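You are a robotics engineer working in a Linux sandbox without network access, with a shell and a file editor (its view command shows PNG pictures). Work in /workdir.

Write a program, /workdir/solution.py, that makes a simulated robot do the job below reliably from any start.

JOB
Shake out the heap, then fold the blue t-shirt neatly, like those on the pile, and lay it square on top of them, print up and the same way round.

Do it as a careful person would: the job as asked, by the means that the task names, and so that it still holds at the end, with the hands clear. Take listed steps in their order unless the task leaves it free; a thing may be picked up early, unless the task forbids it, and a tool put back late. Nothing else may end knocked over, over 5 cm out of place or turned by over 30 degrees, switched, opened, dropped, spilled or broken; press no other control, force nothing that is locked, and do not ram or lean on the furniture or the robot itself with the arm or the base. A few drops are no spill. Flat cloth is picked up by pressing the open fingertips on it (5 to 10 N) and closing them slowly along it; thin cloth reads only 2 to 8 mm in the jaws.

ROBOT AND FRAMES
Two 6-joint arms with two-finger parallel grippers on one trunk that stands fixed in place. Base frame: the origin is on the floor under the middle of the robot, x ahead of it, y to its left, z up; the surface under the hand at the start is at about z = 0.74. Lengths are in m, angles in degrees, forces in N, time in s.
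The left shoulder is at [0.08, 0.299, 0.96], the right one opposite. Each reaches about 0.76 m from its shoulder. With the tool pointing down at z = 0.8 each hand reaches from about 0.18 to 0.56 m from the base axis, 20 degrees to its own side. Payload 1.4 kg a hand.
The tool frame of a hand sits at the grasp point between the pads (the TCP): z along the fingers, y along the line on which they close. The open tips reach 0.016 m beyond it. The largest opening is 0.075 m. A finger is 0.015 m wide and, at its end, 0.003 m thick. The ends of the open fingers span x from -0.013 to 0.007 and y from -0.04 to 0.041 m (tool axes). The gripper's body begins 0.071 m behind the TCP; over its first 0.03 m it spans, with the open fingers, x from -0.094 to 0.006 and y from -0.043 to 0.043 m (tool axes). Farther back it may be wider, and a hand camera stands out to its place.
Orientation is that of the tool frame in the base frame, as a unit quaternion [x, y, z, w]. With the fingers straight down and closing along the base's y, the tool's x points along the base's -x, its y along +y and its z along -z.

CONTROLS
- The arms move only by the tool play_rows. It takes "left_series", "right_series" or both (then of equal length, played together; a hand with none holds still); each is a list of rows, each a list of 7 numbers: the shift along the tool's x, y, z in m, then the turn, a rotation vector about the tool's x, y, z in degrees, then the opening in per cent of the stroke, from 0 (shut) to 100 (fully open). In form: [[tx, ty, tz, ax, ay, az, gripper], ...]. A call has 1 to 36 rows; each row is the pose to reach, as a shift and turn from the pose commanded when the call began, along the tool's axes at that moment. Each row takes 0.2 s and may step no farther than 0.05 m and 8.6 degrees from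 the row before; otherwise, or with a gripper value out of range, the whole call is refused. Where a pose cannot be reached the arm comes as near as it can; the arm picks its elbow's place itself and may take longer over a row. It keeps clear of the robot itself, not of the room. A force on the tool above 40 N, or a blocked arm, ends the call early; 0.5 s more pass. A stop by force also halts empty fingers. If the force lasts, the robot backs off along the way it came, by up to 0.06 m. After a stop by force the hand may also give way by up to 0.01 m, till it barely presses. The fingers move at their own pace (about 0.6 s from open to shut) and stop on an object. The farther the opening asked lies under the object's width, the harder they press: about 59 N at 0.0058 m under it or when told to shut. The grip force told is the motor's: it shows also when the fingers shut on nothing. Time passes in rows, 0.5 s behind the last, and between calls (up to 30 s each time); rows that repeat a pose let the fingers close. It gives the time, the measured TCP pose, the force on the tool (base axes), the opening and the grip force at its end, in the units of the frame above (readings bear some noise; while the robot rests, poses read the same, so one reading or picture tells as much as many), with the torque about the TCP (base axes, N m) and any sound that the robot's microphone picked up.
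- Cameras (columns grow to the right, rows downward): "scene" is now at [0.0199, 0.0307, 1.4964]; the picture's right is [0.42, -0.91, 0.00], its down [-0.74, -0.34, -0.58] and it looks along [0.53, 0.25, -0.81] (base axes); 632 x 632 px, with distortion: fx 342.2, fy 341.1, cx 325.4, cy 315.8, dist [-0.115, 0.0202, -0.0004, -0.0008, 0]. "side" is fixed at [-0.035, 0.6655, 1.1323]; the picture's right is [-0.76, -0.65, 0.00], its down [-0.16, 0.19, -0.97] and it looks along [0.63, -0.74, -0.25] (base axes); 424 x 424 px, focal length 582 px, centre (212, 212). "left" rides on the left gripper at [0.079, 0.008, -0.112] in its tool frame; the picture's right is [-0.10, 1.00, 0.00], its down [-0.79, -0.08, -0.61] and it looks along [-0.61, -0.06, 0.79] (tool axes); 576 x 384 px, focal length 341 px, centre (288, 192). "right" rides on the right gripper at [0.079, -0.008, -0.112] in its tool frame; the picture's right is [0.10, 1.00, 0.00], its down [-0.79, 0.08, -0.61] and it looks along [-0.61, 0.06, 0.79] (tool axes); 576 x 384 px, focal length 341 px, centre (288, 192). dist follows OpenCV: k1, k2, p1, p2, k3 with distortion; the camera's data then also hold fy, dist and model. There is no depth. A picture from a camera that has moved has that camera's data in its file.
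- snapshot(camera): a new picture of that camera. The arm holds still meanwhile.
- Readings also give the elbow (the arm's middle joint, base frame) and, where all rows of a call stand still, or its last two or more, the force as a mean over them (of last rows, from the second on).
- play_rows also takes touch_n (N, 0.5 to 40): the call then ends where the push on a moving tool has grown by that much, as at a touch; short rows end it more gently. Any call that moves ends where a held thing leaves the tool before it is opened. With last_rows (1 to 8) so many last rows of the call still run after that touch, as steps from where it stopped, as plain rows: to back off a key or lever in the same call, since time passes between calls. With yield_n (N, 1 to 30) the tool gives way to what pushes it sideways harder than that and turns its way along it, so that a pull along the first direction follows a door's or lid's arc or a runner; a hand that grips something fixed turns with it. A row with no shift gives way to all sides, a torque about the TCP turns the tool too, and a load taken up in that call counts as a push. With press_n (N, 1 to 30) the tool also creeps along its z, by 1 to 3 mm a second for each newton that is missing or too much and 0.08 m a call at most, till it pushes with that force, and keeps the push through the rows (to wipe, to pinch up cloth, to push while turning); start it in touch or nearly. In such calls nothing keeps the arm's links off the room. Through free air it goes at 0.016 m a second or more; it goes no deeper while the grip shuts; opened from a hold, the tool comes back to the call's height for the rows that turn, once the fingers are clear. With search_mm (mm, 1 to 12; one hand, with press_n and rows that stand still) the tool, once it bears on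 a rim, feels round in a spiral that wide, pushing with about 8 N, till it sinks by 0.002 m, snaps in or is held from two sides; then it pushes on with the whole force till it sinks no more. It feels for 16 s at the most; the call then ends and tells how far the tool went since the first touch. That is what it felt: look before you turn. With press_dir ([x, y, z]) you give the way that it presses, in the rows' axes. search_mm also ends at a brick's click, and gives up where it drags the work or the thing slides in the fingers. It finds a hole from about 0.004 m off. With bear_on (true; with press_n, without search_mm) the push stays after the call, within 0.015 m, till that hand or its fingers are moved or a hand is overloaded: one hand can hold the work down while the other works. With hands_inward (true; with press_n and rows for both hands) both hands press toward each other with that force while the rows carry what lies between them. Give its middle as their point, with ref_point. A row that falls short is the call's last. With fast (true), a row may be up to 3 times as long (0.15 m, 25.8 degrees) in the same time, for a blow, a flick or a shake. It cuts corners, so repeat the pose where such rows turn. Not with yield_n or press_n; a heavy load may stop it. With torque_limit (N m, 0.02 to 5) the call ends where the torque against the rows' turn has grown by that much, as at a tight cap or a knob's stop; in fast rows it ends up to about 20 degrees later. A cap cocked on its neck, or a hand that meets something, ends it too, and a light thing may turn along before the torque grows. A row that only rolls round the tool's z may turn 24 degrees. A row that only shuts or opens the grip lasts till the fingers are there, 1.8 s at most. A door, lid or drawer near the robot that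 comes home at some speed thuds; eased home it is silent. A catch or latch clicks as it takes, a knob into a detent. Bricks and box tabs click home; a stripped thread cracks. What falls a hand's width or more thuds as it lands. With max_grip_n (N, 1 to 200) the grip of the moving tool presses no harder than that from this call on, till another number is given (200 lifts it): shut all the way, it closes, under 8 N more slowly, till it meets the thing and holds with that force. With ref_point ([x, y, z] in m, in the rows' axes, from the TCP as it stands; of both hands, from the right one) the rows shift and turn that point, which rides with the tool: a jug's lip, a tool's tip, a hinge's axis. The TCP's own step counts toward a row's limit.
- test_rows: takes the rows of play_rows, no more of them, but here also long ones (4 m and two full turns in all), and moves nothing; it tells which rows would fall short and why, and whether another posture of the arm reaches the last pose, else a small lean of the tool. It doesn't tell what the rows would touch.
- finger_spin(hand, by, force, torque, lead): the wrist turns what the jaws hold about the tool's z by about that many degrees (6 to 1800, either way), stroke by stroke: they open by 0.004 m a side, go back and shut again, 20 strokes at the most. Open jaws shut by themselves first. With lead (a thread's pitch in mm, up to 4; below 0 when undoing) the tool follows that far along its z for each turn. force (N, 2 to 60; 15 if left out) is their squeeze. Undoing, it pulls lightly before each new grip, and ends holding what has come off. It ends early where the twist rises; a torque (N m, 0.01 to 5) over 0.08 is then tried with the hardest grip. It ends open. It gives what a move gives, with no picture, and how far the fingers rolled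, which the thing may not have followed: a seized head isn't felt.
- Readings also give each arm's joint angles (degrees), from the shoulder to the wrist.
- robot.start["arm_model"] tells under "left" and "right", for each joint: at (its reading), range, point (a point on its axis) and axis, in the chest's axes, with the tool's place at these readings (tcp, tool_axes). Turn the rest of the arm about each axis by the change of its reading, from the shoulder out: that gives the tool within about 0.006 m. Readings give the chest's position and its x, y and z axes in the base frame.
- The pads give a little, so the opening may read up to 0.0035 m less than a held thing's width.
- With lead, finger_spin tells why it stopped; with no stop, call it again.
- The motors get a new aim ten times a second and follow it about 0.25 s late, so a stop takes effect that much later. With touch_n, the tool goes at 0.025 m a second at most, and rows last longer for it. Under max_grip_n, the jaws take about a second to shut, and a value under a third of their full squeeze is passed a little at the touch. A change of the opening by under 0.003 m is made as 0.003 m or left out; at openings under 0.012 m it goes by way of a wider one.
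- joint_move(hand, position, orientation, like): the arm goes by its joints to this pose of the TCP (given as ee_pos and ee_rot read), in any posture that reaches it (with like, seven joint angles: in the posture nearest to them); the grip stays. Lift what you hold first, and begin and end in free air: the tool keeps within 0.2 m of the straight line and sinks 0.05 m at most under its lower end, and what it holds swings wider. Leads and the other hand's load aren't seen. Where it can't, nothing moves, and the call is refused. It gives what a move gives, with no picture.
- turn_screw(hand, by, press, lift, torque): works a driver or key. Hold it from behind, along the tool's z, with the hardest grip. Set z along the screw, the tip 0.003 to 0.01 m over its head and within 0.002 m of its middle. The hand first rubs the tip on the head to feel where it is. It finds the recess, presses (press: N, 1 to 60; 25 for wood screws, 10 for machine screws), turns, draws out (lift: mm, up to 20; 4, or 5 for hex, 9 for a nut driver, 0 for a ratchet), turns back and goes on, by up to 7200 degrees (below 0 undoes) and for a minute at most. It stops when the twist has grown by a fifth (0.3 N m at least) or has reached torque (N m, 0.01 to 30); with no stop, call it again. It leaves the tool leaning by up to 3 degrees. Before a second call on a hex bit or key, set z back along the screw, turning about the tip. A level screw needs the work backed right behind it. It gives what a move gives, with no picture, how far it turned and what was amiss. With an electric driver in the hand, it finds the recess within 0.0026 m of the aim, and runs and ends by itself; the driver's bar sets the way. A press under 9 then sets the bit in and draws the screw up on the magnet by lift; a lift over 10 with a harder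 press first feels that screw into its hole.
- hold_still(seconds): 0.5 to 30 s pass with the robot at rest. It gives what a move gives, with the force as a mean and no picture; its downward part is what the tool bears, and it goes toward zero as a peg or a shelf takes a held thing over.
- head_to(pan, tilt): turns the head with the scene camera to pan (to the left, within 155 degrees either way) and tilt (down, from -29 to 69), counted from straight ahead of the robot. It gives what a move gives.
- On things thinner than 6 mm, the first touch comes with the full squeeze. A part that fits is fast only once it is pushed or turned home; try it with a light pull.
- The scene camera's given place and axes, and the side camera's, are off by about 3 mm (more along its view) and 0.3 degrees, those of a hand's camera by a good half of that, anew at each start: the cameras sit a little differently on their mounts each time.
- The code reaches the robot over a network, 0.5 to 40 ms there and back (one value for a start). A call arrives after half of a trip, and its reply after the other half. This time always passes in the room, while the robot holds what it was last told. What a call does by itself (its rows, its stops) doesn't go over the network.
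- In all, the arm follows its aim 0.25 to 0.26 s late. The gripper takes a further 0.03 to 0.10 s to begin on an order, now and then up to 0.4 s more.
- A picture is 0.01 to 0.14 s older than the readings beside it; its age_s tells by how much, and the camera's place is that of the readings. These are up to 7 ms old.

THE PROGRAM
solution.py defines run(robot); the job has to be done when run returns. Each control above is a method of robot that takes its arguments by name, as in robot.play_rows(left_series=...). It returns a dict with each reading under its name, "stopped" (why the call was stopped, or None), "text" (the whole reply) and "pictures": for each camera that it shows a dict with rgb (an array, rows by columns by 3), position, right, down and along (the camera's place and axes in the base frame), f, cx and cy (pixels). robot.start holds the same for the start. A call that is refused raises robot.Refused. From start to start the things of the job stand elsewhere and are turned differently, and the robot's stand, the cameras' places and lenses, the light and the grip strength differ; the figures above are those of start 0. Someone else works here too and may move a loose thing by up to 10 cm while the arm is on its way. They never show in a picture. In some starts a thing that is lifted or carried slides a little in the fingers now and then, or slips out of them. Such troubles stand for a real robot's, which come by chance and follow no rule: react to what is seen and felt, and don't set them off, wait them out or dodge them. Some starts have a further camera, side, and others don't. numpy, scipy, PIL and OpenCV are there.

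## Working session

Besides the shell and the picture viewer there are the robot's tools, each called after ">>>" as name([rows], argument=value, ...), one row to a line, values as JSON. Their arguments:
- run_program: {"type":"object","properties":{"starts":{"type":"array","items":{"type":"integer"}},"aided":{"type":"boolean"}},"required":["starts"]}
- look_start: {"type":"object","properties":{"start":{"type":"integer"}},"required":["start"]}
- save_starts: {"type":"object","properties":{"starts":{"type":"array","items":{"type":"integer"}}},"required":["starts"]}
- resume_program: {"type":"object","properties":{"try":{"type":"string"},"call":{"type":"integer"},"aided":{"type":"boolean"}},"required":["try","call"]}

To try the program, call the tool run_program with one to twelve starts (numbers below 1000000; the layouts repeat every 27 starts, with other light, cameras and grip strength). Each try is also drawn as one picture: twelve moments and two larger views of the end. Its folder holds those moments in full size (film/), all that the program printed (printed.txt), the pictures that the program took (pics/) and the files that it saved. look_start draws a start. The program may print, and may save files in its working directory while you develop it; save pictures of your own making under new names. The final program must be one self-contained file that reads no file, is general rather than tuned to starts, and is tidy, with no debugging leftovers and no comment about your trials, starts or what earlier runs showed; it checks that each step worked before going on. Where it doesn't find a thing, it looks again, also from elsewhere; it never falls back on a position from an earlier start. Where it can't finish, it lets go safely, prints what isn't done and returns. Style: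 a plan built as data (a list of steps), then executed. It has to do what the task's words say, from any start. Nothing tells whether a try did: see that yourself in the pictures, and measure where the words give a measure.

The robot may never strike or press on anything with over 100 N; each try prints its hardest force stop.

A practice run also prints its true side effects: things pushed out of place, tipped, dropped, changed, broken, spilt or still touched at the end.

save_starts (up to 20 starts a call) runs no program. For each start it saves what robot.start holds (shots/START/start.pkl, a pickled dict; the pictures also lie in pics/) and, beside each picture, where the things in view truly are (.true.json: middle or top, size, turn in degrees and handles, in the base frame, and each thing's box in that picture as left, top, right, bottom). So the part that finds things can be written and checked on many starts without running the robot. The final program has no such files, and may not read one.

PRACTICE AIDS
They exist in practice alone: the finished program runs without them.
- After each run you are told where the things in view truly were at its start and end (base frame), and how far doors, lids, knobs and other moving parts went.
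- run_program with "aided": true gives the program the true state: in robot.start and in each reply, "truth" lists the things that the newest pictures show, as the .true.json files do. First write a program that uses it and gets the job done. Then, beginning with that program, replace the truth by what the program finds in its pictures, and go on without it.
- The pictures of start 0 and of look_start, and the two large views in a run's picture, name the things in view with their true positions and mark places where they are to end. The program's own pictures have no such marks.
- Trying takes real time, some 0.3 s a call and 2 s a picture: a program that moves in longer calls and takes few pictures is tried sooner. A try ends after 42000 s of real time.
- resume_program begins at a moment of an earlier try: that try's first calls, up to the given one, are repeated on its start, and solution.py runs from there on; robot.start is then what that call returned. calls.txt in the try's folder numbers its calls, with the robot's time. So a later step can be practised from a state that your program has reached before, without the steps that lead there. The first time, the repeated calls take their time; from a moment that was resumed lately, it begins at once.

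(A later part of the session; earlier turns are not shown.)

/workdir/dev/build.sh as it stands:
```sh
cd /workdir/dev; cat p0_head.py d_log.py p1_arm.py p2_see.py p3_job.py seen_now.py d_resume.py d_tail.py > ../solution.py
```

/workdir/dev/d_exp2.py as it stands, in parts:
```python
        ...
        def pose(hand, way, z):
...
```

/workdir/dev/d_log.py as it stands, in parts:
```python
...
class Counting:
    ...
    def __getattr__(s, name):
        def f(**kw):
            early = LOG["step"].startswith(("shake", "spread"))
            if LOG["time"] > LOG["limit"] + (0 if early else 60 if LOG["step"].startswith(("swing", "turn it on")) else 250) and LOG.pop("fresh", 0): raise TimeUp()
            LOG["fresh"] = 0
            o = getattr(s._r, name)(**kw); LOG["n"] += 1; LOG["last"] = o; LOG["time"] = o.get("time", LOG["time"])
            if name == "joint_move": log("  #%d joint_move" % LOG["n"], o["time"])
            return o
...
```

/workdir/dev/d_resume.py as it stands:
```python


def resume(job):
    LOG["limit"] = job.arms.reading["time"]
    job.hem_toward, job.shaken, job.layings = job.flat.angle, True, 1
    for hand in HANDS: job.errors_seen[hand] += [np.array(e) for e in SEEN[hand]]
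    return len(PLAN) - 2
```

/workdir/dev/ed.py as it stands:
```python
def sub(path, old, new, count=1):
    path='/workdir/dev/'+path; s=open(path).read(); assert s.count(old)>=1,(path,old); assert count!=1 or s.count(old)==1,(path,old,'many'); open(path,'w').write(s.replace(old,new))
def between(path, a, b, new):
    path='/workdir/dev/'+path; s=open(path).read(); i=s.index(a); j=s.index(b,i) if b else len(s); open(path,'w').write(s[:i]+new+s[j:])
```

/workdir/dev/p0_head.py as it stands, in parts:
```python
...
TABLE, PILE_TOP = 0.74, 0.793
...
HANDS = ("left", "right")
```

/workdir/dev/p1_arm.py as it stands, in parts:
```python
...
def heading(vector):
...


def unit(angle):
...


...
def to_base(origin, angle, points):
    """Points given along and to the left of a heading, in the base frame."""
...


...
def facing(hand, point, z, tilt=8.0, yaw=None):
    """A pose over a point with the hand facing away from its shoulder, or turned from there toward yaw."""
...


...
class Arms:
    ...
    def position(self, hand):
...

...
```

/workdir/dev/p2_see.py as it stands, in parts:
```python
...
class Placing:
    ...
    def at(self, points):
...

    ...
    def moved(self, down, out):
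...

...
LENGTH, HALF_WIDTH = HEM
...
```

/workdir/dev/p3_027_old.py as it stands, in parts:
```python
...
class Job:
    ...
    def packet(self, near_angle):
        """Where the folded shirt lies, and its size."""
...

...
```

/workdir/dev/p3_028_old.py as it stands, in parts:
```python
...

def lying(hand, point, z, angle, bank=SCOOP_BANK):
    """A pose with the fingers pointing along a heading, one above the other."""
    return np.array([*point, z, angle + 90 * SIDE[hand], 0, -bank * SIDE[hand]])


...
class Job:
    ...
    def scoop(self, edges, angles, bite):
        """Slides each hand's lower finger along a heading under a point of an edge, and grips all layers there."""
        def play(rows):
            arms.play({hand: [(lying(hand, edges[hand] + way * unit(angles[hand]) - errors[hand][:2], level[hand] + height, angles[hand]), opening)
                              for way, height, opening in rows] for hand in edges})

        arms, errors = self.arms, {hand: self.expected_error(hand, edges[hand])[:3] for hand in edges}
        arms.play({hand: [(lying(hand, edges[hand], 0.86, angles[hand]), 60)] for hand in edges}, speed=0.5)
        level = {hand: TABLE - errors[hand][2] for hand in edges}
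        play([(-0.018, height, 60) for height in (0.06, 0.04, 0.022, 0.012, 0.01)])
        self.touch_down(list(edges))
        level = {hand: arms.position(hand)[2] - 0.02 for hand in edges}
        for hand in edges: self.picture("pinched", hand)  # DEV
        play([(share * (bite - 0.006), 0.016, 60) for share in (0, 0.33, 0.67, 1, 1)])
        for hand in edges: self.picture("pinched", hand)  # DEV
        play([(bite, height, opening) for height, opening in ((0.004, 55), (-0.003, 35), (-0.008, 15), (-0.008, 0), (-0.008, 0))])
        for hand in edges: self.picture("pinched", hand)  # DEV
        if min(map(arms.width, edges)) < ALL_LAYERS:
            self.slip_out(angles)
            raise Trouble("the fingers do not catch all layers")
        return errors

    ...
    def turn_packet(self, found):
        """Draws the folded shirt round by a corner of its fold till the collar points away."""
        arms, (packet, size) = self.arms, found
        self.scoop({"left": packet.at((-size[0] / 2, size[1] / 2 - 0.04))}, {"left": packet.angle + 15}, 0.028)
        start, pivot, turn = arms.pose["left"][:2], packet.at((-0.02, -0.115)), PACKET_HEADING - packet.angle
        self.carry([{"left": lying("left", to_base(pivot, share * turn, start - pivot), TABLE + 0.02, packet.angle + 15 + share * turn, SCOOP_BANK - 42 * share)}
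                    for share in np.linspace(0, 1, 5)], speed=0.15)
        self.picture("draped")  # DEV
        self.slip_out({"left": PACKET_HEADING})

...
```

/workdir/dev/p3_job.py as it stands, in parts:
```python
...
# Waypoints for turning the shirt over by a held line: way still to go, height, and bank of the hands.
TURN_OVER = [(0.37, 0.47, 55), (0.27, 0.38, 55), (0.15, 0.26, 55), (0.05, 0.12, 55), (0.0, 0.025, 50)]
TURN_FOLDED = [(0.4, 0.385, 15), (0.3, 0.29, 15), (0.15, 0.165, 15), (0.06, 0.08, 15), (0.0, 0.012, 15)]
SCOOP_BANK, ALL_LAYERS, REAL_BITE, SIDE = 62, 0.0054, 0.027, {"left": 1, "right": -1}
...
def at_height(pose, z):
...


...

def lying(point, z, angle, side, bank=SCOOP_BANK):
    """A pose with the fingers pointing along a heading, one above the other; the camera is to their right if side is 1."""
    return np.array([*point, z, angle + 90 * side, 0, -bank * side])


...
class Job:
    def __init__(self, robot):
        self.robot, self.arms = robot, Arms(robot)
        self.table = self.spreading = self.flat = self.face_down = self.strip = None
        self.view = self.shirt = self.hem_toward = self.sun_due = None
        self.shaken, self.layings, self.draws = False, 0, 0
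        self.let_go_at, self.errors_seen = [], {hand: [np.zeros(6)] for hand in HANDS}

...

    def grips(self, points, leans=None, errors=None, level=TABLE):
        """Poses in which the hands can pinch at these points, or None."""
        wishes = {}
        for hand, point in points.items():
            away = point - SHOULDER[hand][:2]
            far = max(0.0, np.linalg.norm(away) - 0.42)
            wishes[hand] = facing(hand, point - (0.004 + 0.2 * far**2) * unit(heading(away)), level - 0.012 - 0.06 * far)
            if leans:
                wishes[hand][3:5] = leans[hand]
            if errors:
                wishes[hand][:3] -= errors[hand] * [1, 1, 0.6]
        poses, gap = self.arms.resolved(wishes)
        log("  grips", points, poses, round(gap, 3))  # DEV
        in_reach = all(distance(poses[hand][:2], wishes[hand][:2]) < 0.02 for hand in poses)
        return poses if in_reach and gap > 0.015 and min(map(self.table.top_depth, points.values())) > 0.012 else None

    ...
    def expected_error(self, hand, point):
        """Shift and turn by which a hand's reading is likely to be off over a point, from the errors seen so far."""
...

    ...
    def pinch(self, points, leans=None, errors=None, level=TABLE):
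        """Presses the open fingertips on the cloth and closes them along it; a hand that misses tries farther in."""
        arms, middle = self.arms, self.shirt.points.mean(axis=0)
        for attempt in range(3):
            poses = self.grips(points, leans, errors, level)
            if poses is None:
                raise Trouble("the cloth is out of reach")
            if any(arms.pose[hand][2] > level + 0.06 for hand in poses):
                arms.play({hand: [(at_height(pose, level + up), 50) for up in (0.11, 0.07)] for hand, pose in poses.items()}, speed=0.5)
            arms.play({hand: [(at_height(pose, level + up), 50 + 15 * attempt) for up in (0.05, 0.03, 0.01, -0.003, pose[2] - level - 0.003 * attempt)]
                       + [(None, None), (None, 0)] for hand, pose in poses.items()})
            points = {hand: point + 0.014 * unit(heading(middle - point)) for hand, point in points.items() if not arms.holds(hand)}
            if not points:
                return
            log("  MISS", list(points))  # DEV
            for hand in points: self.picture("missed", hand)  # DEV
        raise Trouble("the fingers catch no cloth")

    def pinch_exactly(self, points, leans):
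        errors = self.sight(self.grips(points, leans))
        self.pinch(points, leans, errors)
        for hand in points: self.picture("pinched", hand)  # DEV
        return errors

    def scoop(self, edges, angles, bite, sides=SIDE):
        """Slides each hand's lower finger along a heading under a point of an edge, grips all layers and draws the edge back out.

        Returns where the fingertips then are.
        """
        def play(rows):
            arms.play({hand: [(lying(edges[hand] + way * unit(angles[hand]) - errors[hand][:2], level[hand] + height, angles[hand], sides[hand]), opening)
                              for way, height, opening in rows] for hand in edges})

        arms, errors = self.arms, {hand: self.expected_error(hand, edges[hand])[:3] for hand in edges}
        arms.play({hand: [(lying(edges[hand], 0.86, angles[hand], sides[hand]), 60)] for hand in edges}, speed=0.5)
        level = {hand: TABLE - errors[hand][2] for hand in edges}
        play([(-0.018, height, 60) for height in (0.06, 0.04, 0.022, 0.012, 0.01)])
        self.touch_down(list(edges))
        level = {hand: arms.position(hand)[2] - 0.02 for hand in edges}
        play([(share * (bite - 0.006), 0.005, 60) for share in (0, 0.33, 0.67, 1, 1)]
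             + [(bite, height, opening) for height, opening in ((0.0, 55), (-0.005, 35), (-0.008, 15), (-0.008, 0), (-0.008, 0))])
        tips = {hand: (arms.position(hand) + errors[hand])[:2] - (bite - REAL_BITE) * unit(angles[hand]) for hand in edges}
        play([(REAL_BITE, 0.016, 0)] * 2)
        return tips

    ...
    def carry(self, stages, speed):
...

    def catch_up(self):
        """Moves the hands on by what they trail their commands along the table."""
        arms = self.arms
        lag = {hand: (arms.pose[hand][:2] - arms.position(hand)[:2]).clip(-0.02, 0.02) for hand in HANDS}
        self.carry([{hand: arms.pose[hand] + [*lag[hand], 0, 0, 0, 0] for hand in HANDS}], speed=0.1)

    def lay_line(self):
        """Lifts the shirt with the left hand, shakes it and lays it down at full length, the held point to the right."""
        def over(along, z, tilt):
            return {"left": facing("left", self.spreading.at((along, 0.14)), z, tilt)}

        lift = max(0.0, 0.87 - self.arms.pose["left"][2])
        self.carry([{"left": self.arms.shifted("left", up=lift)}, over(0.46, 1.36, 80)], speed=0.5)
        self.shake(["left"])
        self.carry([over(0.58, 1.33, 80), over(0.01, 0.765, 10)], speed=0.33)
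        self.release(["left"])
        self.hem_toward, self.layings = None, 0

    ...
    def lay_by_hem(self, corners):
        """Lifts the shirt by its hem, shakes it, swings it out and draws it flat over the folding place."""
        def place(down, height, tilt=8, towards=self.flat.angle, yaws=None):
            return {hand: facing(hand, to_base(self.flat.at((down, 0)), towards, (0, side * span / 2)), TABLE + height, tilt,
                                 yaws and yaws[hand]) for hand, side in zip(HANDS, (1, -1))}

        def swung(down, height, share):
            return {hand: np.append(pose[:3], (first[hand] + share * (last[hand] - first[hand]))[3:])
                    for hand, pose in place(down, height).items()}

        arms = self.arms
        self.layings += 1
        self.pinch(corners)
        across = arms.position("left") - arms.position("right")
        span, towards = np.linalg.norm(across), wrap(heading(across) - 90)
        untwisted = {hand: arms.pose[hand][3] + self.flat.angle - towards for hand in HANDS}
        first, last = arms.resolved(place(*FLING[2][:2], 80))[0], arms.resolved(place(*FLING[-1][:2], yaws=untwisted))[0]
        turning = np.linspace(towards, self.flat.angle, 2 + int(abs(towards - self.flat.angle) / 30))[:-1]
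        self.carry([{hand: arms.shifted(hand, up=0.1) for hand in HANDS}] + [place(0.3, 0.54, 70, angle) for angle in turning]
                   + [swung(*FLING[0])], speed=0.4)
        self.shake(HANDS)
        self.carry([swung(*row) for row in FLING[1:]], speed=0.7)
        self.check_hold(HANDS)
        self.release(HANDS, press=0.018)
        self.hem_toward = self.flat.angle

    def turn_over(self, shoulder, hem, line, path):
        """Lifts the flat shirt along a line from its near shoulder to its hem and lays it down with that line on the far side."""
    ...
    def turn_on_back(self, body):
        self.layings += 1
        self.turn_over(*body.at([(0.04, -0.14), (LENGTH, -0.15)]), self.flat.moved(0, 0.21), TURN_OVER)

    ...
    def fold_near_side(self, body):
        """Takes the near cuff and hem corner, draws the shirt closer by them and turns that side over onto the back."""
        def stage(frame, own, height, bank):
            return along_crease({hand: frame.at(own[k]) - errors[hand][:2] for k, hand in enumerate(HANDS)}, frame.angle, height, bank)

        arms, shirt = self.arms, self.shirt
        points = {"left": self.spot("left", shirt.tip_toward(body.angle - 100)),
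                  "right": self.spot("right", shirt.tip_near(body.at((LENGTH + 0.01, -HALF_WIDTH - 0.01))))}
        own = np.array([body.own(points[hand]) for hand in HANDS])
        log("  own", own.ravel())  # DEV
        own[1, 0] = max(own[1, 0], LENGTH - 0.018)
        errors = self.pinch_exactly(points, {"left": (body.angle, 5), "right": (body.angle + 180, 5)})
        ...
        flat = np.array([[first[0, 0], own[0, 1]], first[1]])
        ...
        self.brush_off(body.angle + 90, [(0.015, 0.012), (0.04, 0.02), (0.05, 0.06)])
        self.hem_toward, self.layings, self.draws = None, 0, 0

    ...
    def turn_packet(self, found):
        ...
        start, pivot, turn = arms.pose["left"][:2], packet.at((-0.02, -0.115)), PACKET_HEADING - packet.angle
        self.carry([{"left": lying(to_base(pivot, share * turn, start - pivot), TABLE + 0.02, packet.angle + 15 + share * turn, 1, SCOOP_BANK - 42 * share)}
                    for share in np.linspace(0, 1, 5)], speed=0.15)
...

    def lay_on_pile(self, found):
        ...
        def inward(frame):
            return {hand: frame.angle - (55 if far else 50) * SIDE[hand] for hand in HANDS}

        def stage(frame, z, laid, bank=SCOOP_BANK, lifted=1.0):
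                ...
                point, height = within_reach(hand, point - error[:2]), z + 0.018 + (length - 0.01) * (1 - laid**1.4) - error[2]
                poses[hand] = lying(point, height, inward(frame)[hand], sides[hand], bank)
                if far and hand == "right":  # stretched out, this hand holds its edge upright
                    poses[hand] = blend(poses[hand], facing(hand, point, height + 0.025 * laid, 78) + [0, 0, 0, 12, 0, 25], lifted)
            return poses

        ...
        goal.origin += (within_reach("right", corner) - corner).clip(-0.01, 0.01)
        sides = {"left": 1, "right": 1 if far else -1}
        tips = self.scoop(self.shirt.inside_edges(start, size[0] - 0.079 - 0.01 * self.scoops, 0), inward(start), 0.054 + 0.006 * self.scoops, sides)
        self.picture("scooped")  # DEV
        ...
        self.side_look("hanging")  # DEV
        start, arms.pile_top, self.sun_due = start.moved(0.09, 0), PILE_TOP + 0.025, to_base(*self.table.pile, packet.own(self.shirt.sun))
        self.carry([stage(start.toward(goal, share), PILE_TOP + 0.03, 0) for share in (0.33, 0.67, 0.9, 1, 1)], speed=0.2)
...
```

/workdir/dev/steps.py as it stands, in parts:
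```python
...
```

```bash
cd /workdir; cat > /tmp/e.py <<'EOF'
exec(open('/workdir/dev/ed.py').read())
f='p3_job.py'
sub(f,"self.shaken, self.layings, self.draws = False, 0, 0","self.shaken, self.layings, self.draws, self.scoops = False, 0, 0, 0")
sub(f,"self.hem_toward, self.layings, self.draws = None, 0, 0","self.hem_toward, self.layings, self.draws, self.scoops = None, 0, 0, 0")
between(f,'    def catch_up(','    def lay_line','''    def catch_up(self, down=0.0):
        """Moves the hands on by what they trail their commands along the table, then lowers them."""
        arms = self.arms
        lag = {hand: (arms.pose[hand][:2] - arms.position(hand)[:2]).clip(-0.02, 0.02) for hand in HANDS}
        self.carry([{hand: arms.pose[hand] + [*lag[hand], -drop, 0, 0, 0] for hand in HANDS} for drop in sorted({0, down})], speed=0.1)

''')
sub(f,"def grips(self, points, leans=None, errors=None, level=TABLE):","def grips(self, points, leans=None, errors=None, level=TABLE, turn=0):")
sub(f,'''            if errors:
                wishes[hand][:3] -= errors[hand] * [1, 1, 0.6]
''','''            x, y, z = errors[hand] if errors else self.expected_error(hand, point)[:3]
            wishes[hand][:4] -= [x, y, max(0.6 * z, -0.005), math.copysign(turn, wishes[hand][3] - heading(away) + SIDE[hand])]
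''')
sub(f,"poses = self.grips(points, leans, errors, level)","poses = self.grips(points, leans, errors, level, turn=attempt * (12 if leans else 35))")
sub(f,"pose[2] - level - 0.003 * attempt","pose[2] - level - 0.006 * attempt")
sub(f,'''            arms.play({hand: [(at_height(pose, level + up), 50 + 15 * attempt) for up in''','''            elif attempt:
                arms.play({hand: [(at_height(arms.pose[hand], level + 0.04), 50)] for hand in poses})
            arms.play({hand: [(at_height(pose, level + up), 50 + 15 * attempt) for up in''')
sub(f,"def pinch_exactly(self, points, leans):","def pinch_exactly(self, points, leans=None):")
sub(f,"        self.pinch(corners)\n","        self.pinch_exactly(corners)\n")
sub(f,"TURN_OVER = [(0.37, 0.47, 55), (0.27, 0.38, 55), (0.15, 0.26, 55), (0.05, 0.12, 55), (0.0, 0.025, 50)]","TURN_OVER = [(0.46, 0.445, 15), (0.36, 0.35, 15), (0.15, 0.165, 15), (0.06, 0.08, 15), (0.0, 0.012, 15)]")
sub(f,"self.turn_over(*body.at([(0.04, -0.14), (LENGTH, -0.15)]), self.flat.moved(0, 0.21), TURN_OVER)","self.turn_over(*body.at([(0.065, -0.185), (LENGTH, -0.15)]), self.flat.moved(0, 0.19), TURN_OVER)")
EOF
python3 /tmp/e.py && sh dev/build.sh && python3 dev/mock2.py 8,15 pile | cut -c1-250;  python3 dev/mock2.py 0,6 all back | cut -c1-450
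```

```text
survey ok 2s cpu0.5 d0 a6 g35 | far ok 16s cpu0.6 d15 a55 g35 | near ok 16s cpu0.5 d0 a52 g35 | closer ok 9s cpu0.1 d0 a12 g35 | half ok 23s cpu0.3 d0 a22 g34 | turn ok 16s cpu0.1 d0 a6 g35 | pile ok 29s cpu0.4 d30 a27 g35 | 
    r [ 0.77 -0.18  0.88 21.86 78.   25.  ] [  0.   0.   0.   0. -12.   0.] 0.121
    r [ 0.8  -0.16  0.85 22.87 78.   25.  ] [  0.     0.     0.03 -24.   -12.     6.  ] 0.104
    r [ 0.8  -0.16  0.86 -1.13 66.   31.  ] [0.    0.    0.015 0.    0.    0.   ] 0.106
    r [ 0.83 -0.21  0.89 -1.13 66.   31.  ] [ 0.  0.  0.  0. 12. 12.] 0.170
    r [ 0.84 -0.22  0.93 -1.13 66.   31.  ] [ 0.  0.  0.  0. 24.  0.] 0.202
LAYOUT 8 flat [0.36 0.45] -72.0 down [0.44 0.41] -68.0 strip [0.36 0.38] -68.0 pile [ 0.7  -0.13] 33
survey ok 2s cpu0.5 d0 a0 g35 | far ok 17s cpu0.4 d6 a60 g35 | near ok 16s cpu0.6 d0 a47 g35 | closer ok 9s cpu0.1 d0 a12 g35 | half ok 24s cpu0.3 d0 a17 g35 | turn ok 16s cpu0.1 d0 a6 g35 | pile ok 30s cpu2.0 d48 a39 g25 | 
    l [  0.57  -0.18   1.01  86.34   0.   -62.  ] [ 0.  0.  0. -6. -6.  0.] 0.070
    l [  0.6   -0.23   1.01  93.69   0.   -62.  ] [  0.   0.   0. -12.  -6. -12.] 0.048
    l [  0.6   -0.23   1.01  93.69   0.   -62.  ] [  0.   0.   0. -12.  -6. -12.] 0.048
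    l [  0.6   -0.23   0.98  93.69   0.   -62.  ] [  0.   0.   0.  -6.  -6. -12.] 0.042
    l [  0.61  -0.2    0.97  93.69   0.   -64.  ] [ 0.  0.  0. -6. -6. -6.] 0.047
    l [  0.63  -0.17   0.95  93.69   0.   -66.  ] [ 0.  0.  0. -6. -6.  0.] 0.054
    r [ 0.82 -0.17  0.88 21.83 78.   25.  ] [  0.      0.      0.015 -12.      0.     12.   ] 0.043
    l [  0.7   -0.06   0.82  93.69   0.   -74.  ] [  0.   0.   0. -18. -12.  -6.] 0.025
    r [ 0.82 -0.14  0.85 23.64 78.   25.  ] [  0.     0.     0.03 -30.    -6.    24.  ] 0.025
    r [ 0.82 -0.16  0.89  1.74 75.   43.  ] [0.    0.    0.015 0.    0.    0.   ] 0.034
    r [ 0.82 -0.15  0.88 -2.31 73.5  46.  ] [0.    0.    0.015 0.    0.    0.   ] 0.033
    r [ 0.82 -0.14  0.88 -6.36 72.   49.  ] [0.    0.    0.015 0.    0.    0.   ] 0.034
    r [ 0.82 -0.14  0.86 -6.36 72.   49.  ] [0.    0.    0.015 0.    0.    0.   ] 0.034
    r [ 0.82 -0.15  0.89 -6.36 72.   49.  ] [0. 0. 0. 6. 6. 0.] 0.035
    r [ 0.82 -0.14  0.89 -3.36 75.   49.  ] [0.    0.    0.015 0.    0.    0.   ] 0.043
    r [ 0.84 -0.16  0.89 -6.36 72.   49.  ] [-0.006 -0.001  0.015  0.    12.    12.   ] 0.049
    r [ 0.87 -0.17  0.89 -6.36 72.   49.  ] [-0.036 -0.005  0.    -6.     6.     6.   ] 0.088
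    r [ 0.89 -0.18  0.93 -6.36 72.   49.  ] [-0.048 -0.007  0.     0.    12.    12.   ] 0.117
LAYOUT 15 flat [0.36 0.46] -72.0 down [0.45 0.4 ] -70.0 strip [0.37 0.37] -70.0 pile [ 0.75 -0.14] 59
survey ok 2s cpu0.5 d0 a6 g35 | fetch ok 13s cpu0.1 d0 a30 g35 | shake ok 15s cpu0.1 d0 a21 g35 | spread ok 30s cpu0.3 d0 a27 g35 | hem1 ok 32s cpu0.4 d18 a53 g34 | swing ok 16s cpu0.3 d12 a45 g35 | back ok 17s cpu0.6 d12 a60 g35 | 
    l [  0.19   0.34   1.18 -88.     5.    15.  ] [ 0.012  0.     0.    42.    30.    30.   ] 0.283
    r [  0.21  -0.06   1.18  92.     5.   -15.  ] [  0.   0.   0.   0.  24. -18.] 0.283
    l [  0.29   0.34   1.09 -88.     5.    15.  ] [ 0.  0.  0.  0.  0. 12.] 0.233
    r [  0.31  -0.06   1.09  92.     5.   -15.  ] [ 0.  0.  0.  0.  6. -6.] 0.233
    r [  0.6   -0.05   0.82  92.     5.   -15.  ] [ 0.  0.  0.  0.  6. -6.] 0.233
    r [  0.66  -0.04   0.75  92.     5.   -15.  ] [  0.   0.   0.   0.   6. -18.] 0.238
far ok 15s cpu0.3 d0 a27 g35 | near ok 15s cpu0.3 d0 a13 g35 | closer ok 9s cpu0.1 d0 a3 g35 | half ok 24s cpu0.4 d0 a19 g34 | turn ok 17s cpu0.2 d0 a6 g35 | pile ok 25s cpu0.3 d0 a8 g35 | LAYOUT 0 flat [0.46 0.38] -88.0 down [0.51 0.35] -76.0 strip [0.41 0.33] -76.0 pile [ 0.5 -0.3] 5
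survey ok 2s cpu0.5 d0 a9 g35 | fetch ok 13s cpu0.2 d0 a24 g35 | shake ok 16s cpu0.1 d6 a81 g35 | spread ok 31s cpu0.4 d0 a18 g35 | hem1 ok 32s cpu0.5 d0 a45 g34 | swing ok 16s cpu0.4 d0 a46 g35 | back ok 18s cpu1.3 d48 a75 g35 | 
    l [  0.16   0.33   1.18 -88.     5.    15.  ] [ 0.048  0.     0.    60.    42.    18.   ] 0.300
    r [  0.17  -0.07   1.18  92.     5.   -15.  ] [  0.   0.   0.   0.  30. -12.] 0.300
    l [  0.26   0.33   1.09 -88.     5.    15.  ] [ 0.  0.  0.  0.  0. 18.] 0.235
    r [  0.27  -0.07   1.09  92.     5.   -15.  ] [ 0.  0.  0.  0.  6. -6.] 0.235
    r [  0.63  -0.05   0.75  92.     5.   -15.  ] [  0.   0.   0.   0.   0. -12.] 0.216
far ok 15s cpu0.4 d0 a35 g35 | near ok 16s cpu0.6 d0 a38 g35 | closer ok 9s cpu0.2 d0 a3 g35 | half ok 24s cpu0.5 d0 a19 g34 | turn ok 17s cpu0.3 d0 a6 g35 | pile ok 25s cpu0.5 d0 a8 g35 | LAYOUT 6 flat [0.43 0.37] -88.0 down [0.47 0.34] -76.0 strip [0.41 0.33] -76.0 pile [ 0.44 -0.33] -18
```

```bash
cd /workdir; cat > /tmp/e.py <<'EOF'
exec(open('/workdir/dev/ed.py').read())
f='p3_job.py'
sub(f,"TURN_OVER = [(0.46, 0.445, 15),","TURN_OVER = [(0.44, 0.43, 15),")
sub(f,"self.flat.moved(0, 0.19), TURN_OVER","self.flat.moved(0, 0.2), TURN_OVER")
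sub(f,"facing(hand, point, height + 0.025 * laid, 78) + [0, 0, 0, 12, 0, 25]","facing(hand, point, height + 0.035 * laid, 80 - 12 * laid) + [0, 0, 0, 0, 0, 25 + 20 * laid]")
sub(f,"start.moved(0.09, 0), PILE_TOP + 0.025, to_base","start.moved(0.09, 0), PILE_TOP + 0.018, to_base")
EOF
python3 /tmp/e.py && sh dev/build.sh && python3 dev/mock2.py 8,13 pile | cut -c1-250
```

```text
survey ok 2s cpu0.5 d0 a6 g35 | far ok 16s cpu0.6 d15 a55 g35 | near ok 16s cpu0.5 d0 a52 g35 | closer ok 9s cpu0.1 d0 a12 g35 | half ok 23s cpu0.3 d0 a22 g34 | turn ok 16s cpu0.1 d0 a6 g35 | pile ok 29s cpu0.3 d15 a25 g35 | 
    r [ 0.8  -0.16  0.86 10.87 68.   45.  ] [ 0.     0.     0.015 -6.     0.     0.   ] 0.110
    r [ 0.8  -0.16  0.86  4.87 68.   45.  ] [ 0.  0.  0. -6. -6.  6.] 0.107
    r [ 0.83 -0.21  0.87 -1.13 62.   51.  ] [ 0.  0.  0. -6. 12.  6.] 0.156
    r [ 0.84 -0.22  0.91 -1.13 62.   51.  ] [  0.   0.   0. -12.  18.  12.] 0.169
LAYOUT 8 flat [0.36 0.45] -72.0 down [0.44 0.41] -68.0 strip [0.36 0.38] -68.0 pile [ 0.7  -0.13] 33
survey ok 2s cpu0.5 d0 a6 g35 | far ok 17s cpu0.4 d6 a60 g35 | near ok 16s cpu0.5 d0 a47 g35 | closer ok 9s cpu0.1 d0 a12 g35 | half ok 24s cpu0.3 d0 a17 g35 | turn ok 16s cpu0.1 d0 a6 g35 | pile ok 29s cpu0.9 d32 a29 g35 | 
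    r [ 0.81 -0.16  0.86 10.61 68.   45.  ] [ 0.     0.     0.015 -6.     6.     6.   ] 0.067
    r [ 0.81 -0.16  0.86  4.61 74.   51.  ] [0.    0.    0.015 0.    0.    0.   ] 0.071
    r [ 0.83 -0.18  0.88  4.61 74.   51.  ] [ 0.  0.  0. -6.  6.  0.] 0.077
    r [ 0.86 -0.2   0.89  4.61 74.   51.  ] [ -0.012  -0.001   0.03  -12.     12.     24.   ] 0.125
    r [ 0.87 -0.22  0.92  4.61 74.   51.  ] [-0.024 -0.002  0.015 -6.    18.    12.   ] 0.150
LAYOUT 13 flat [0.36 0.45] -72.0 down [0.45 0.4 ] -70.0 strip [0.37 0.37] -70.0 pile [ 0.72 -0.14] 45
```

>>> resume_program(try="028_start143", call=100, aided=true)

```text
start 143: the program ran to its end; ended at 265 s after 63 calls; force stops 0; side effects: none; picture: runs/033_start143/film.png
truly, at the start (base frame, m): blue t-shirt middle [0.383, 0.284, 0.777], its own corners (two of the hem, then the upper outer ends) [[0.423, 0.341, 0.742], [0.412, 0.288, 0.742], [0.312, 0.199, 0.741], [0.348, 0.339, 0.745]], the middle of its top edge [0.355, 0.265, 0.797], 17% lying open; shirt board middle [0.697, -0.131, 0.746], turned -56.0 degrees; folded blue t-shirt middle [0.707, -0.126, 0.783], turned -55.0 degrees; folded blue t-shirt middle [0.699, -0.125, 0.762], turned -58.0 degrees
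truly, at the end (base frame, m): blue t-shirt middle [0.43, 0.24, 0.768], its own corners (two of the hem, then the upper outer ends) [[0.402, 0.307, 0.748], [0.398, 0.251, 0.741], [0.449, 0.288, 0.751], [0.452, 0.254, 0.773]], the middle of its top edge [0.433, 0.29, 0.764], 15% lying open
```

```bash
cd /workdir; python3 dev/steps.py 033; python3 dev/judge.py 033; S=400 C=4 python3 dev/all.py 033 "heap,draped,packet,scooped,hanging,placed held,final" 143; grep -B8 "^  held" runs/033_start143/log.txt | cut -c1-170 | grep -v LOOK
```

```text
143 L8 HALF TURN PILE FETCH sh [TIME UP] [END 265.3]
033_start143
   packet sides [211 226 202 235] high 39
   packet sides [236 212 233 198] high 38
   placed held corners [[23, -108], [125, -49], [6, 92], [106, 109]] neck [103   7] hem [[115, 65], [113, -51]] high 140 mean 63
   placed held corners [[23, -108], [125, -49], [6, 92], [107, 109]] neck [103   7] hem [[115, 65], [113, -51]] high 140 mean 63
   placed held corners [[23, -108], [125, -49], [6, 92], [108, 109]] neck [103   7] hem [[115, 65], [113, -51]] high 140 mean 63
   placed held corners [[23, -108], [125, -49], [7, 91], [108, 109]] neck [103   7] hem [[113, 65], [113, -51]] high 140 mean 64
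   placed held corners [[-28, -14], [109, -101], [177, -31], [38, 119]] neck [105  16] hem [[122, 63], [95, -35]] high 71 mean 25
   final corners [[-28, -14], [109, -101], [177, -31], [64, 126]] neck [105  16] hem [[121, 63], [95, -35]] high 71 mean 25
      r [0.472 0.036 0.744] y125 t0 b-62 err=[ 1  2 19] F=[-6 -5 10] w=44.8
  #40 t=231.8 real=1211 rows=10
      l [0.577 0.21  0.734] y15 t0 b-62 err=[ 2 -2 15] F=[-10  -3   4] w=7.6
      r [0.531 0.078 0.735] y125 t0 b-62 err=[ 2  6 17] F=[-4 -4  6] w=6.2
  #41 t=232.8 real=1223 rows=2
      l [0.57  0.236 0.758] y15 t0 b-62 err=[-4 -1 -7] F=[-2 -2 -1] w=7.6
      r [0.509 0.062 0.759] y125 t0 b-62 err=[ 3  2 -5] F=[ 4  4 -4] w=6.2
  held {'left': array([0.183, 0.093]), 'right': array([ 0.18 , -0.085])}
```

View /workdir/tmp/a.jpg

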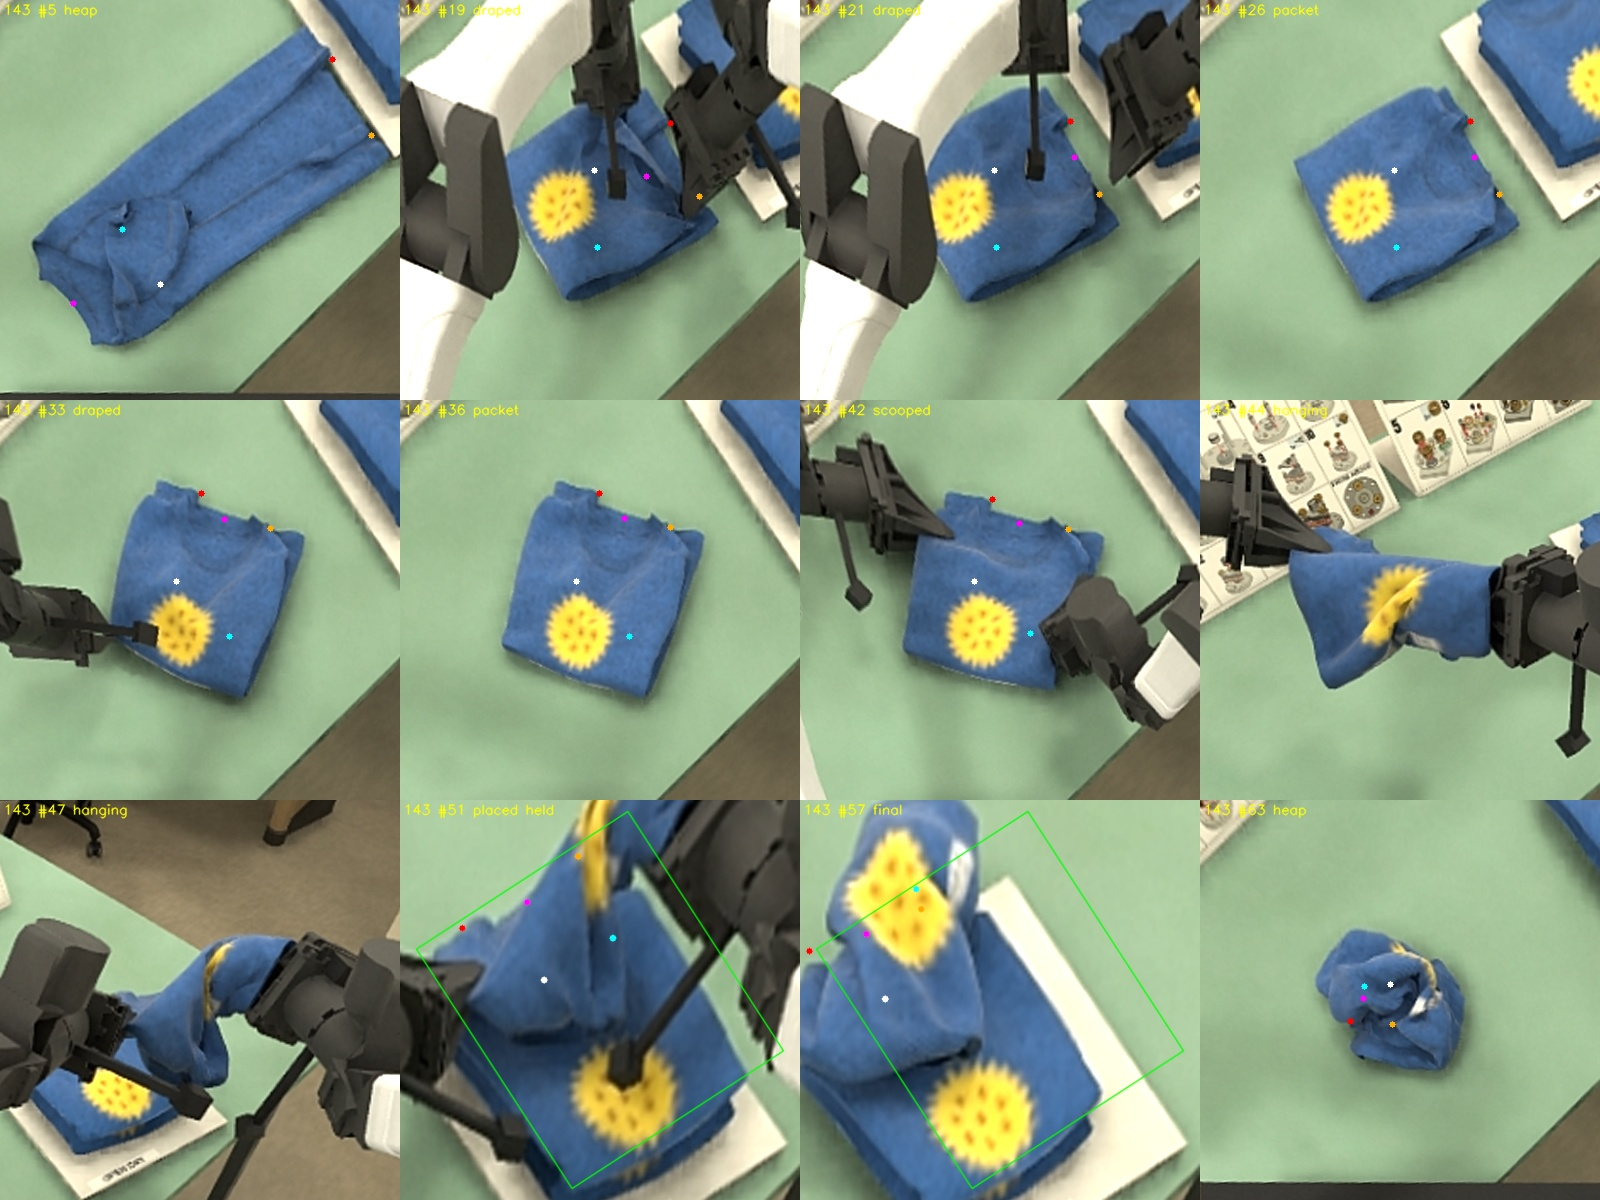

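```bash
cd /workdir; cat > /tmp/e.py <<'EOF'
exec(open('/workdir/dev/ed.py').read())
f='p3_job.py'
sub(f,'''def lying(point, z, angle, side, bank=SCOOP_BANK):
    """A pose with the fingers pointing along a heading, one above the other; the camera is to their right if side is 1."""
    return np.array([*point, z, angle + 90 * side, 0, -bank * side])''','''def lying(hand, point, z, angle, bank=SCOOP_BANK):
    """A pose with the fingers pointing along a heading, one above the other."""
    return np.array([*point, z, angle + 90 * SIDE[hand], 0, -bank * SIDE[hand]])''')
sub(f,"bite, sides=SIDE):","bite):")
sub(f,"lying(edges[hand] + way * unit(angles[hand]) - errors[hand][:2], level[hand] + height, angles[hand], sides[hand])","lying(hand, edges[hand] + way * unit(angles[hand]) - errors[hand][:2], level[hand] + height, angles[hand])")
sub(f,"lying(edges[hand], 0.86, angles[hand], sides[hand])","lying(hand, edges[hand], 0.86, angles[hand])")
sub(f,'''lying(to_base(pivot, share * turn, start - pivot), TABLE + 0.02, packet.angle + 15 + share * turn, 1, ''','''lying("left", to_base(pivot, share * turn, start - pivot), TABLE + 0.02, packet.angle + 15 + share * turn, ''')
sub(f,"lying(point, height, inward(frame)[hand], sides[hand], bank)","lying(hand, point, height, inward(frame)[hand], bank)")
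sub(f,'''        sides = {"left": 1, "right": 1 if far else -1}
''','')
sub(f,"0.054 + 0.006 * self.scoops, sides)","0.054 + 0.006 * self.scoops)")
sub(f,"(55 if far else 50)","50")
sub(f,"facing(hand, point, height + 0.035 * laid, 80 - 12 * laid) + [0, 0, 0, 0, 0, 25 + 20 * laid]","facing(hand, point + 0.02 * laid * unit(frame.angle + 135), height + 0.06 * laid, 80 - 18 * laid) + [0, 0, 0, 20, 0, -15]")
EOF
python3 /tmp/e.py && sh dev/build.sh && python3 dev/mock2.py 8,13,15 pile | cut -c1-250; grep -n "LOOK packet" runs/033_start143/log.txt | cut -c1-40; sed -n 134,138p runs/033_start143/calls.txt
```

```text
survey ok 2s cpu0.5 d0 a6 g35 | far ok 16s cpu0.5 d15 a55 g35 | near ok 16s cpu0.5 d0 a52 g35 | closer ok 9s cpu0.1 d0 a12 g35 | half ok 23s cpu0.3 d0 a22 g34 | turn ok 16s cpu0.1 d0 a6 g35 | pile ok 29s cpu0.2 d0 a19 g35 | 
    r [ 0.32  0.11  0.9  50.06 76.41 26.02] [ 0.  0.  0.  6. -6.  0.] 0.133
    r [  0.81  -0.2    0.88  31.42  62.   -21.  ] [ 0.  0.  0.  0. 12.  0.] 0.223
    r [  0.83  -0.22   0.92  31.42  62.   -21.  ] [ 0.  0.  0. -6. 18.  0.] 0.242
LAYOUT 8 flat [0.36 0.45] -72.0 down [0.44 0.41] -68.0 strip [0.36 0.38] -68.0 pile [ 0.7  -0.13] 33
survey ok 2s cpu0.4 d0 a6 g35 | far ok 17s cpu0.4 d6 a60 g35 | near ok 16s cpu0.5 d0 a47 g35 | closer ok 9s cpu0.1 d0 a12 g35 | half ok 24s cpu0.3 d0 a17 g35 | turn ok 16s cpu0.1 d0 a6 g35 | pile ok 30s cpu0.4 d31 a42 g35 | 
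    l [  0.56  -0.18   1.01  84.57   0.   -62.  ] [ 0.  0.  0. -6. -6.  0.] 0.066
    l [  0.56  -0.18   1.01  84.57   0.   -62.  ] [ 0.  0.  0. -6. -6.  0.] 0.066
    l [  0.56  -0.18   0.98  84.57   0.   -62.  ] [ 0.  0.  0. -6. -6.  0.] 0.066
    r [  0.8   -0.16   0.88  30.89  62.   -15.  ] [ 0.  0.  0.  0.  6. -6.] 0.100
    r [  0.8   -0.16   0.87  30.89  68.   -21.  ] [  0.   0.   0.   0.   0. -12.] 0.079
    r [  0.84  -0.2    0.88  30.89  68.   -33.  ] [  0.   0.   0.  -6.  12. -18.] 0.135
    r [  0.85  -0.22   0.92  30.89  68.   -33.  ] [ -0.006  -0.001   0.03  -18.     30.    -24.   ] 0.155
LAYOUT 13 flat [0.36 0.45] -72.0 down [0.45 0.4 ] -70.0 strip [0.37 0.37] -70.0 pile [ 0.72 -0.14] 45
survey ok 2s cpu0.4 d0 a0 g35 | far ok 17s cpu0.4 d6 a60 g35 | near ok 16s cpu0.5 d0 a47 g35 | closer ok 9s cpu0.1 d0 a12 g35 | half ok 24s cpu0.3 d0 a17 g35 | turn ok 16s cpu0.1 d0 a6 g35 | pile ok 30s cpu1.0 d32 a32 g35 | 
    l [  0.57  -0.18   1.01  91.34   0.   -62.  ] [ 0.  0.  0. -6. -6. -6.] 0.052
    l [  0.6   -0.23   1.01  98.69   0.   -62.  ] [  0.   0.   0. -12. -12. -12.] 0.036
    l [  0.6   -0.23   1.01  98.69   0.   -62.  ] [  0.   0.   0. -12. -12. -12.] 0.036
    l [  0.6   -0.23   0.98  98.69   0.   -62.  ] [  0.   0.   0. -12. -12.  -6.] 0.038
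    l [  0.61  -0.2    0.97  98.69   0.   -64.  ] [  0.   0.   0. -12.  -6.  -6.] 0.046
    l [  0.63  -0.17   0.95  98.69   0.   -66.  ] [ 0.  0.  0. -6. -6. -6.] 0.060
    l [  0.65  -0.14   0.92  98.69   0.   -68.  ] [ 0.  0.  0. -6. -6.  0.] 0.065
    r [  0.8   -0.17   0.91  29.77  65.   -15.  ] [ 0.  0.  0. -6.  6.  0.] 0.063
    r [  0.8   -0.15   0.88  31.62  62.   -15.  ] [  0.   0.   0.   0.   6. -12.] 0.066
    r [  0.82  -0.16   0.88  31.62  68.   -33.  ] [ 0.  0.  0.  0.  6. -6.] 0.068
    r [  0.85  -0.18   0.88  31.62  68.   -33.  ] [ -0.012  -0.002   0.03  -12.     24.    -18.   ] 0.086
    r [  0.87  -0.19   0.92  31.62  68.   -33.  ] [ -0.03   -0.004   0.    -12.     18.    -12.   ] 0.088
LAYOUT 15 flat [0.36 0.46] -72.0 down [0.45 0.4 ] -70.0 strip [0.37 0.37] -70.0 pile [ 0.75 -0.14] 59
60:  #26 LOOK packet {'centre': [0.529, 
81:  #36 LOOK packet {'centre': [0.473, 
134 217.1 s play_rows
135 218.5 s play_rows
136 218.5 s snapshot
137 221.9 s play_rows
138 223.6 s play_rows
```

```bash
cd /workdir; sed -i 's/\[0, 0, 0, 20, 0, -15\]/[0, 0, 0, 12, 0, 15]/' dev/p3_job.py; sed -i 's/LOG\["limit"\] = job.arms.reading\["time"\]/LOG["limit"] = job.arms.reading["time"]; LOG["resumed"] = 1/' dev/d_resume.py; sed -i 's/early = LOG\["step"\].startswith(("shake", "spread"))/early = LOG["step"].startswith(("shake", "spread", "bring"))/' dev/d_log.py; sh dev/build.sh && python3 dev/mock2.py 8 pile | cut -c1-250
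```

```text
survey ok 2s cpu0.5 d0 a6 g35 | far ok 16s cpu0.5 d15 a55 g35 | near ok 16s cpu0.5 d0 a52 g35 | closer ok 9s cpu0.1 d0 a12 g35 | half ok 23s cpu0.2 d0 a22 g34 | turn ok 16s cpu0.1 d0 a6 g35 | pile ok 28s cpu0.2 d15 a17 g35 | 
    r [ 0.32  0.11  0.9  42.61 69.03 43.76] [ 0.  0.  0.  6. -6.  0.] 0.133
    r [ 0.78 -0.15  0.88 23.42 62.   15.  ] [ 0.  0.  0. -6.  6.  0.] 0.118
    r [ 0.78 -0.15  0.87 17.42 68.   15.  ] [0.    0.    0.015 0.    0.    0.   ] 0.124
    r [ 0.81 -0.2   0.9  17.42 68.   15.  ] [  0.   0.   0. -12.   6.   0.] 0.206
    r [ 0.83 -0.22  0.93 17.42 68.   15.  ] [  0.   0.   0. -12.  12.   0.] 0.236
LAYOUT 8 flat [0.36 0.45] -72.0 down [0.44 0.41] -68.0 strip [0.36 0.38] -68.0 pile [ 0.7  -0.13] 33
```

>>> resume_program(try="033_start143", call=136, aided=true)

```text
start 143: the program ran to its end; ended at 261 s after 35 calls; force stops 0; side effects: none; picture: runs/034_start143/film.png
truly, at the start (base frame, m): blue t-shirt middle [0.383, 0.284, 0.777], its own corners (two of the hem, then the upper outer ends) [[0.423, 0.341, 0.742], [0.412, 0.288, 0.742], [0.312, 0.199, 0.741], [0.348, 0.339, 0.745]], the middle of its top edge [0.355, 0.265, 0.797], 17% lying open; shirt board middle [0.697, -0.131, 0.746], turned -56.0 degrees; folded blue t-shirt middle [0.707, -0.126, 0.783], turned -55.0 degrees; folded blue t-shirt middle [0.699, -0.125, 0.762], turned -58.0 degrees
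truly, at the end (base frame, m): blue t-shirt middle [0.692, -0.095, 0.808], its own corners (two of the hem, then the upper outer ends) [[0.756, 0.018, 0.8], [0.819, -0.061, 0.819], [0.708, -0.159, 0.817], [0.664, -0.065, 0.802]], the middle of its top edge [0.761, -0.023, 0.799], 29% lying open
Could not lay it on the pile: the fingers do not catch all layers.
```

```bash
cd /workdir; python3 dev/steps.py 034; python3 dev/judge.py 034; S=400 C=4 python3 dev/all.py 034 "scooped,hanging,hanging:side,placed held,placed held:side,final" 143; grep -B8 "^  held" runs/034_start143/log.txt | cut -c1-170 | grep -v LOOK
```

```text
143 L8 PILE [the fingers do not catch all layers] PILE [END 261.1]
034_start143
   final corners [[-51, 212], [-191, 390], [-31, 518], [118, 351]] neck [ 25 290] hem [[78, 302], [-21, 243]] high -16 mean -40
   placed held corners [[-102, -107], [-108, 96], [88, -76], [104, 105]] neck [79 17] hem [[114, 54], [80, -44]] high 135 mean 34
   placed held corners [[-102, -107], [-108, 96], [88, -75], [103, 106]] neck [79 18] hem [[113, 54], [80, -44]] high 135 mean 33
   placed held corners [[-102, -107], [-108, 96], [88, -75], [103, 106]] neck [79 18] hem [[114, 54], [80, -44]] high 135 mean 33
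   placed held corners [[-102, -107], [-108, 96], [88, -76], [104, 105]] neck [79 18] hem [[114, 54], [81, -44]] high 135 mean 34
   placed held corners [[-98, -116], [-108, 96], [126, -97], [106, 96]] neck [90  8] hem [[111, 44], [112, -57]] high 43 mean 14
   final corners [[-98, -116], [-108, 96], [126, -97], [106, 96]] neck [90  8] hem [[111, 44], [112, -57]] high 44 mean 15
      r [0.453 0.037 0.743] y-59 t0 b62 err=[ 0  4 21] F=[-8 -6 11] w=43.4
  #18 t=243.3 real=304 rows=10
      l [0.564 0.208 0.734] y21 t0 b-62 err=[ 4 -1 17] F=[-5 -1  4] w=4.8
      r [0.52  0.076 0.736] y-59 t0 b62 err=[ 1  6 16] F=[-4 -3  6] w=6.8
  #19 t=244.3 real=320 rows=2
      l [0.552 0.239 0.758] y21 t0 b-62 err=[-1 -8 -6] F=[ 8  0 -4] w=4.8
      r [0.491 0.06  0.76 ] y-59 t0 b62 err=[ 1  4 -2] F=[ 5  4 -4] w=6.8
  held {'left': array([0.172, 0.096]), 'right': array([ 0.167, -0.088])}
```

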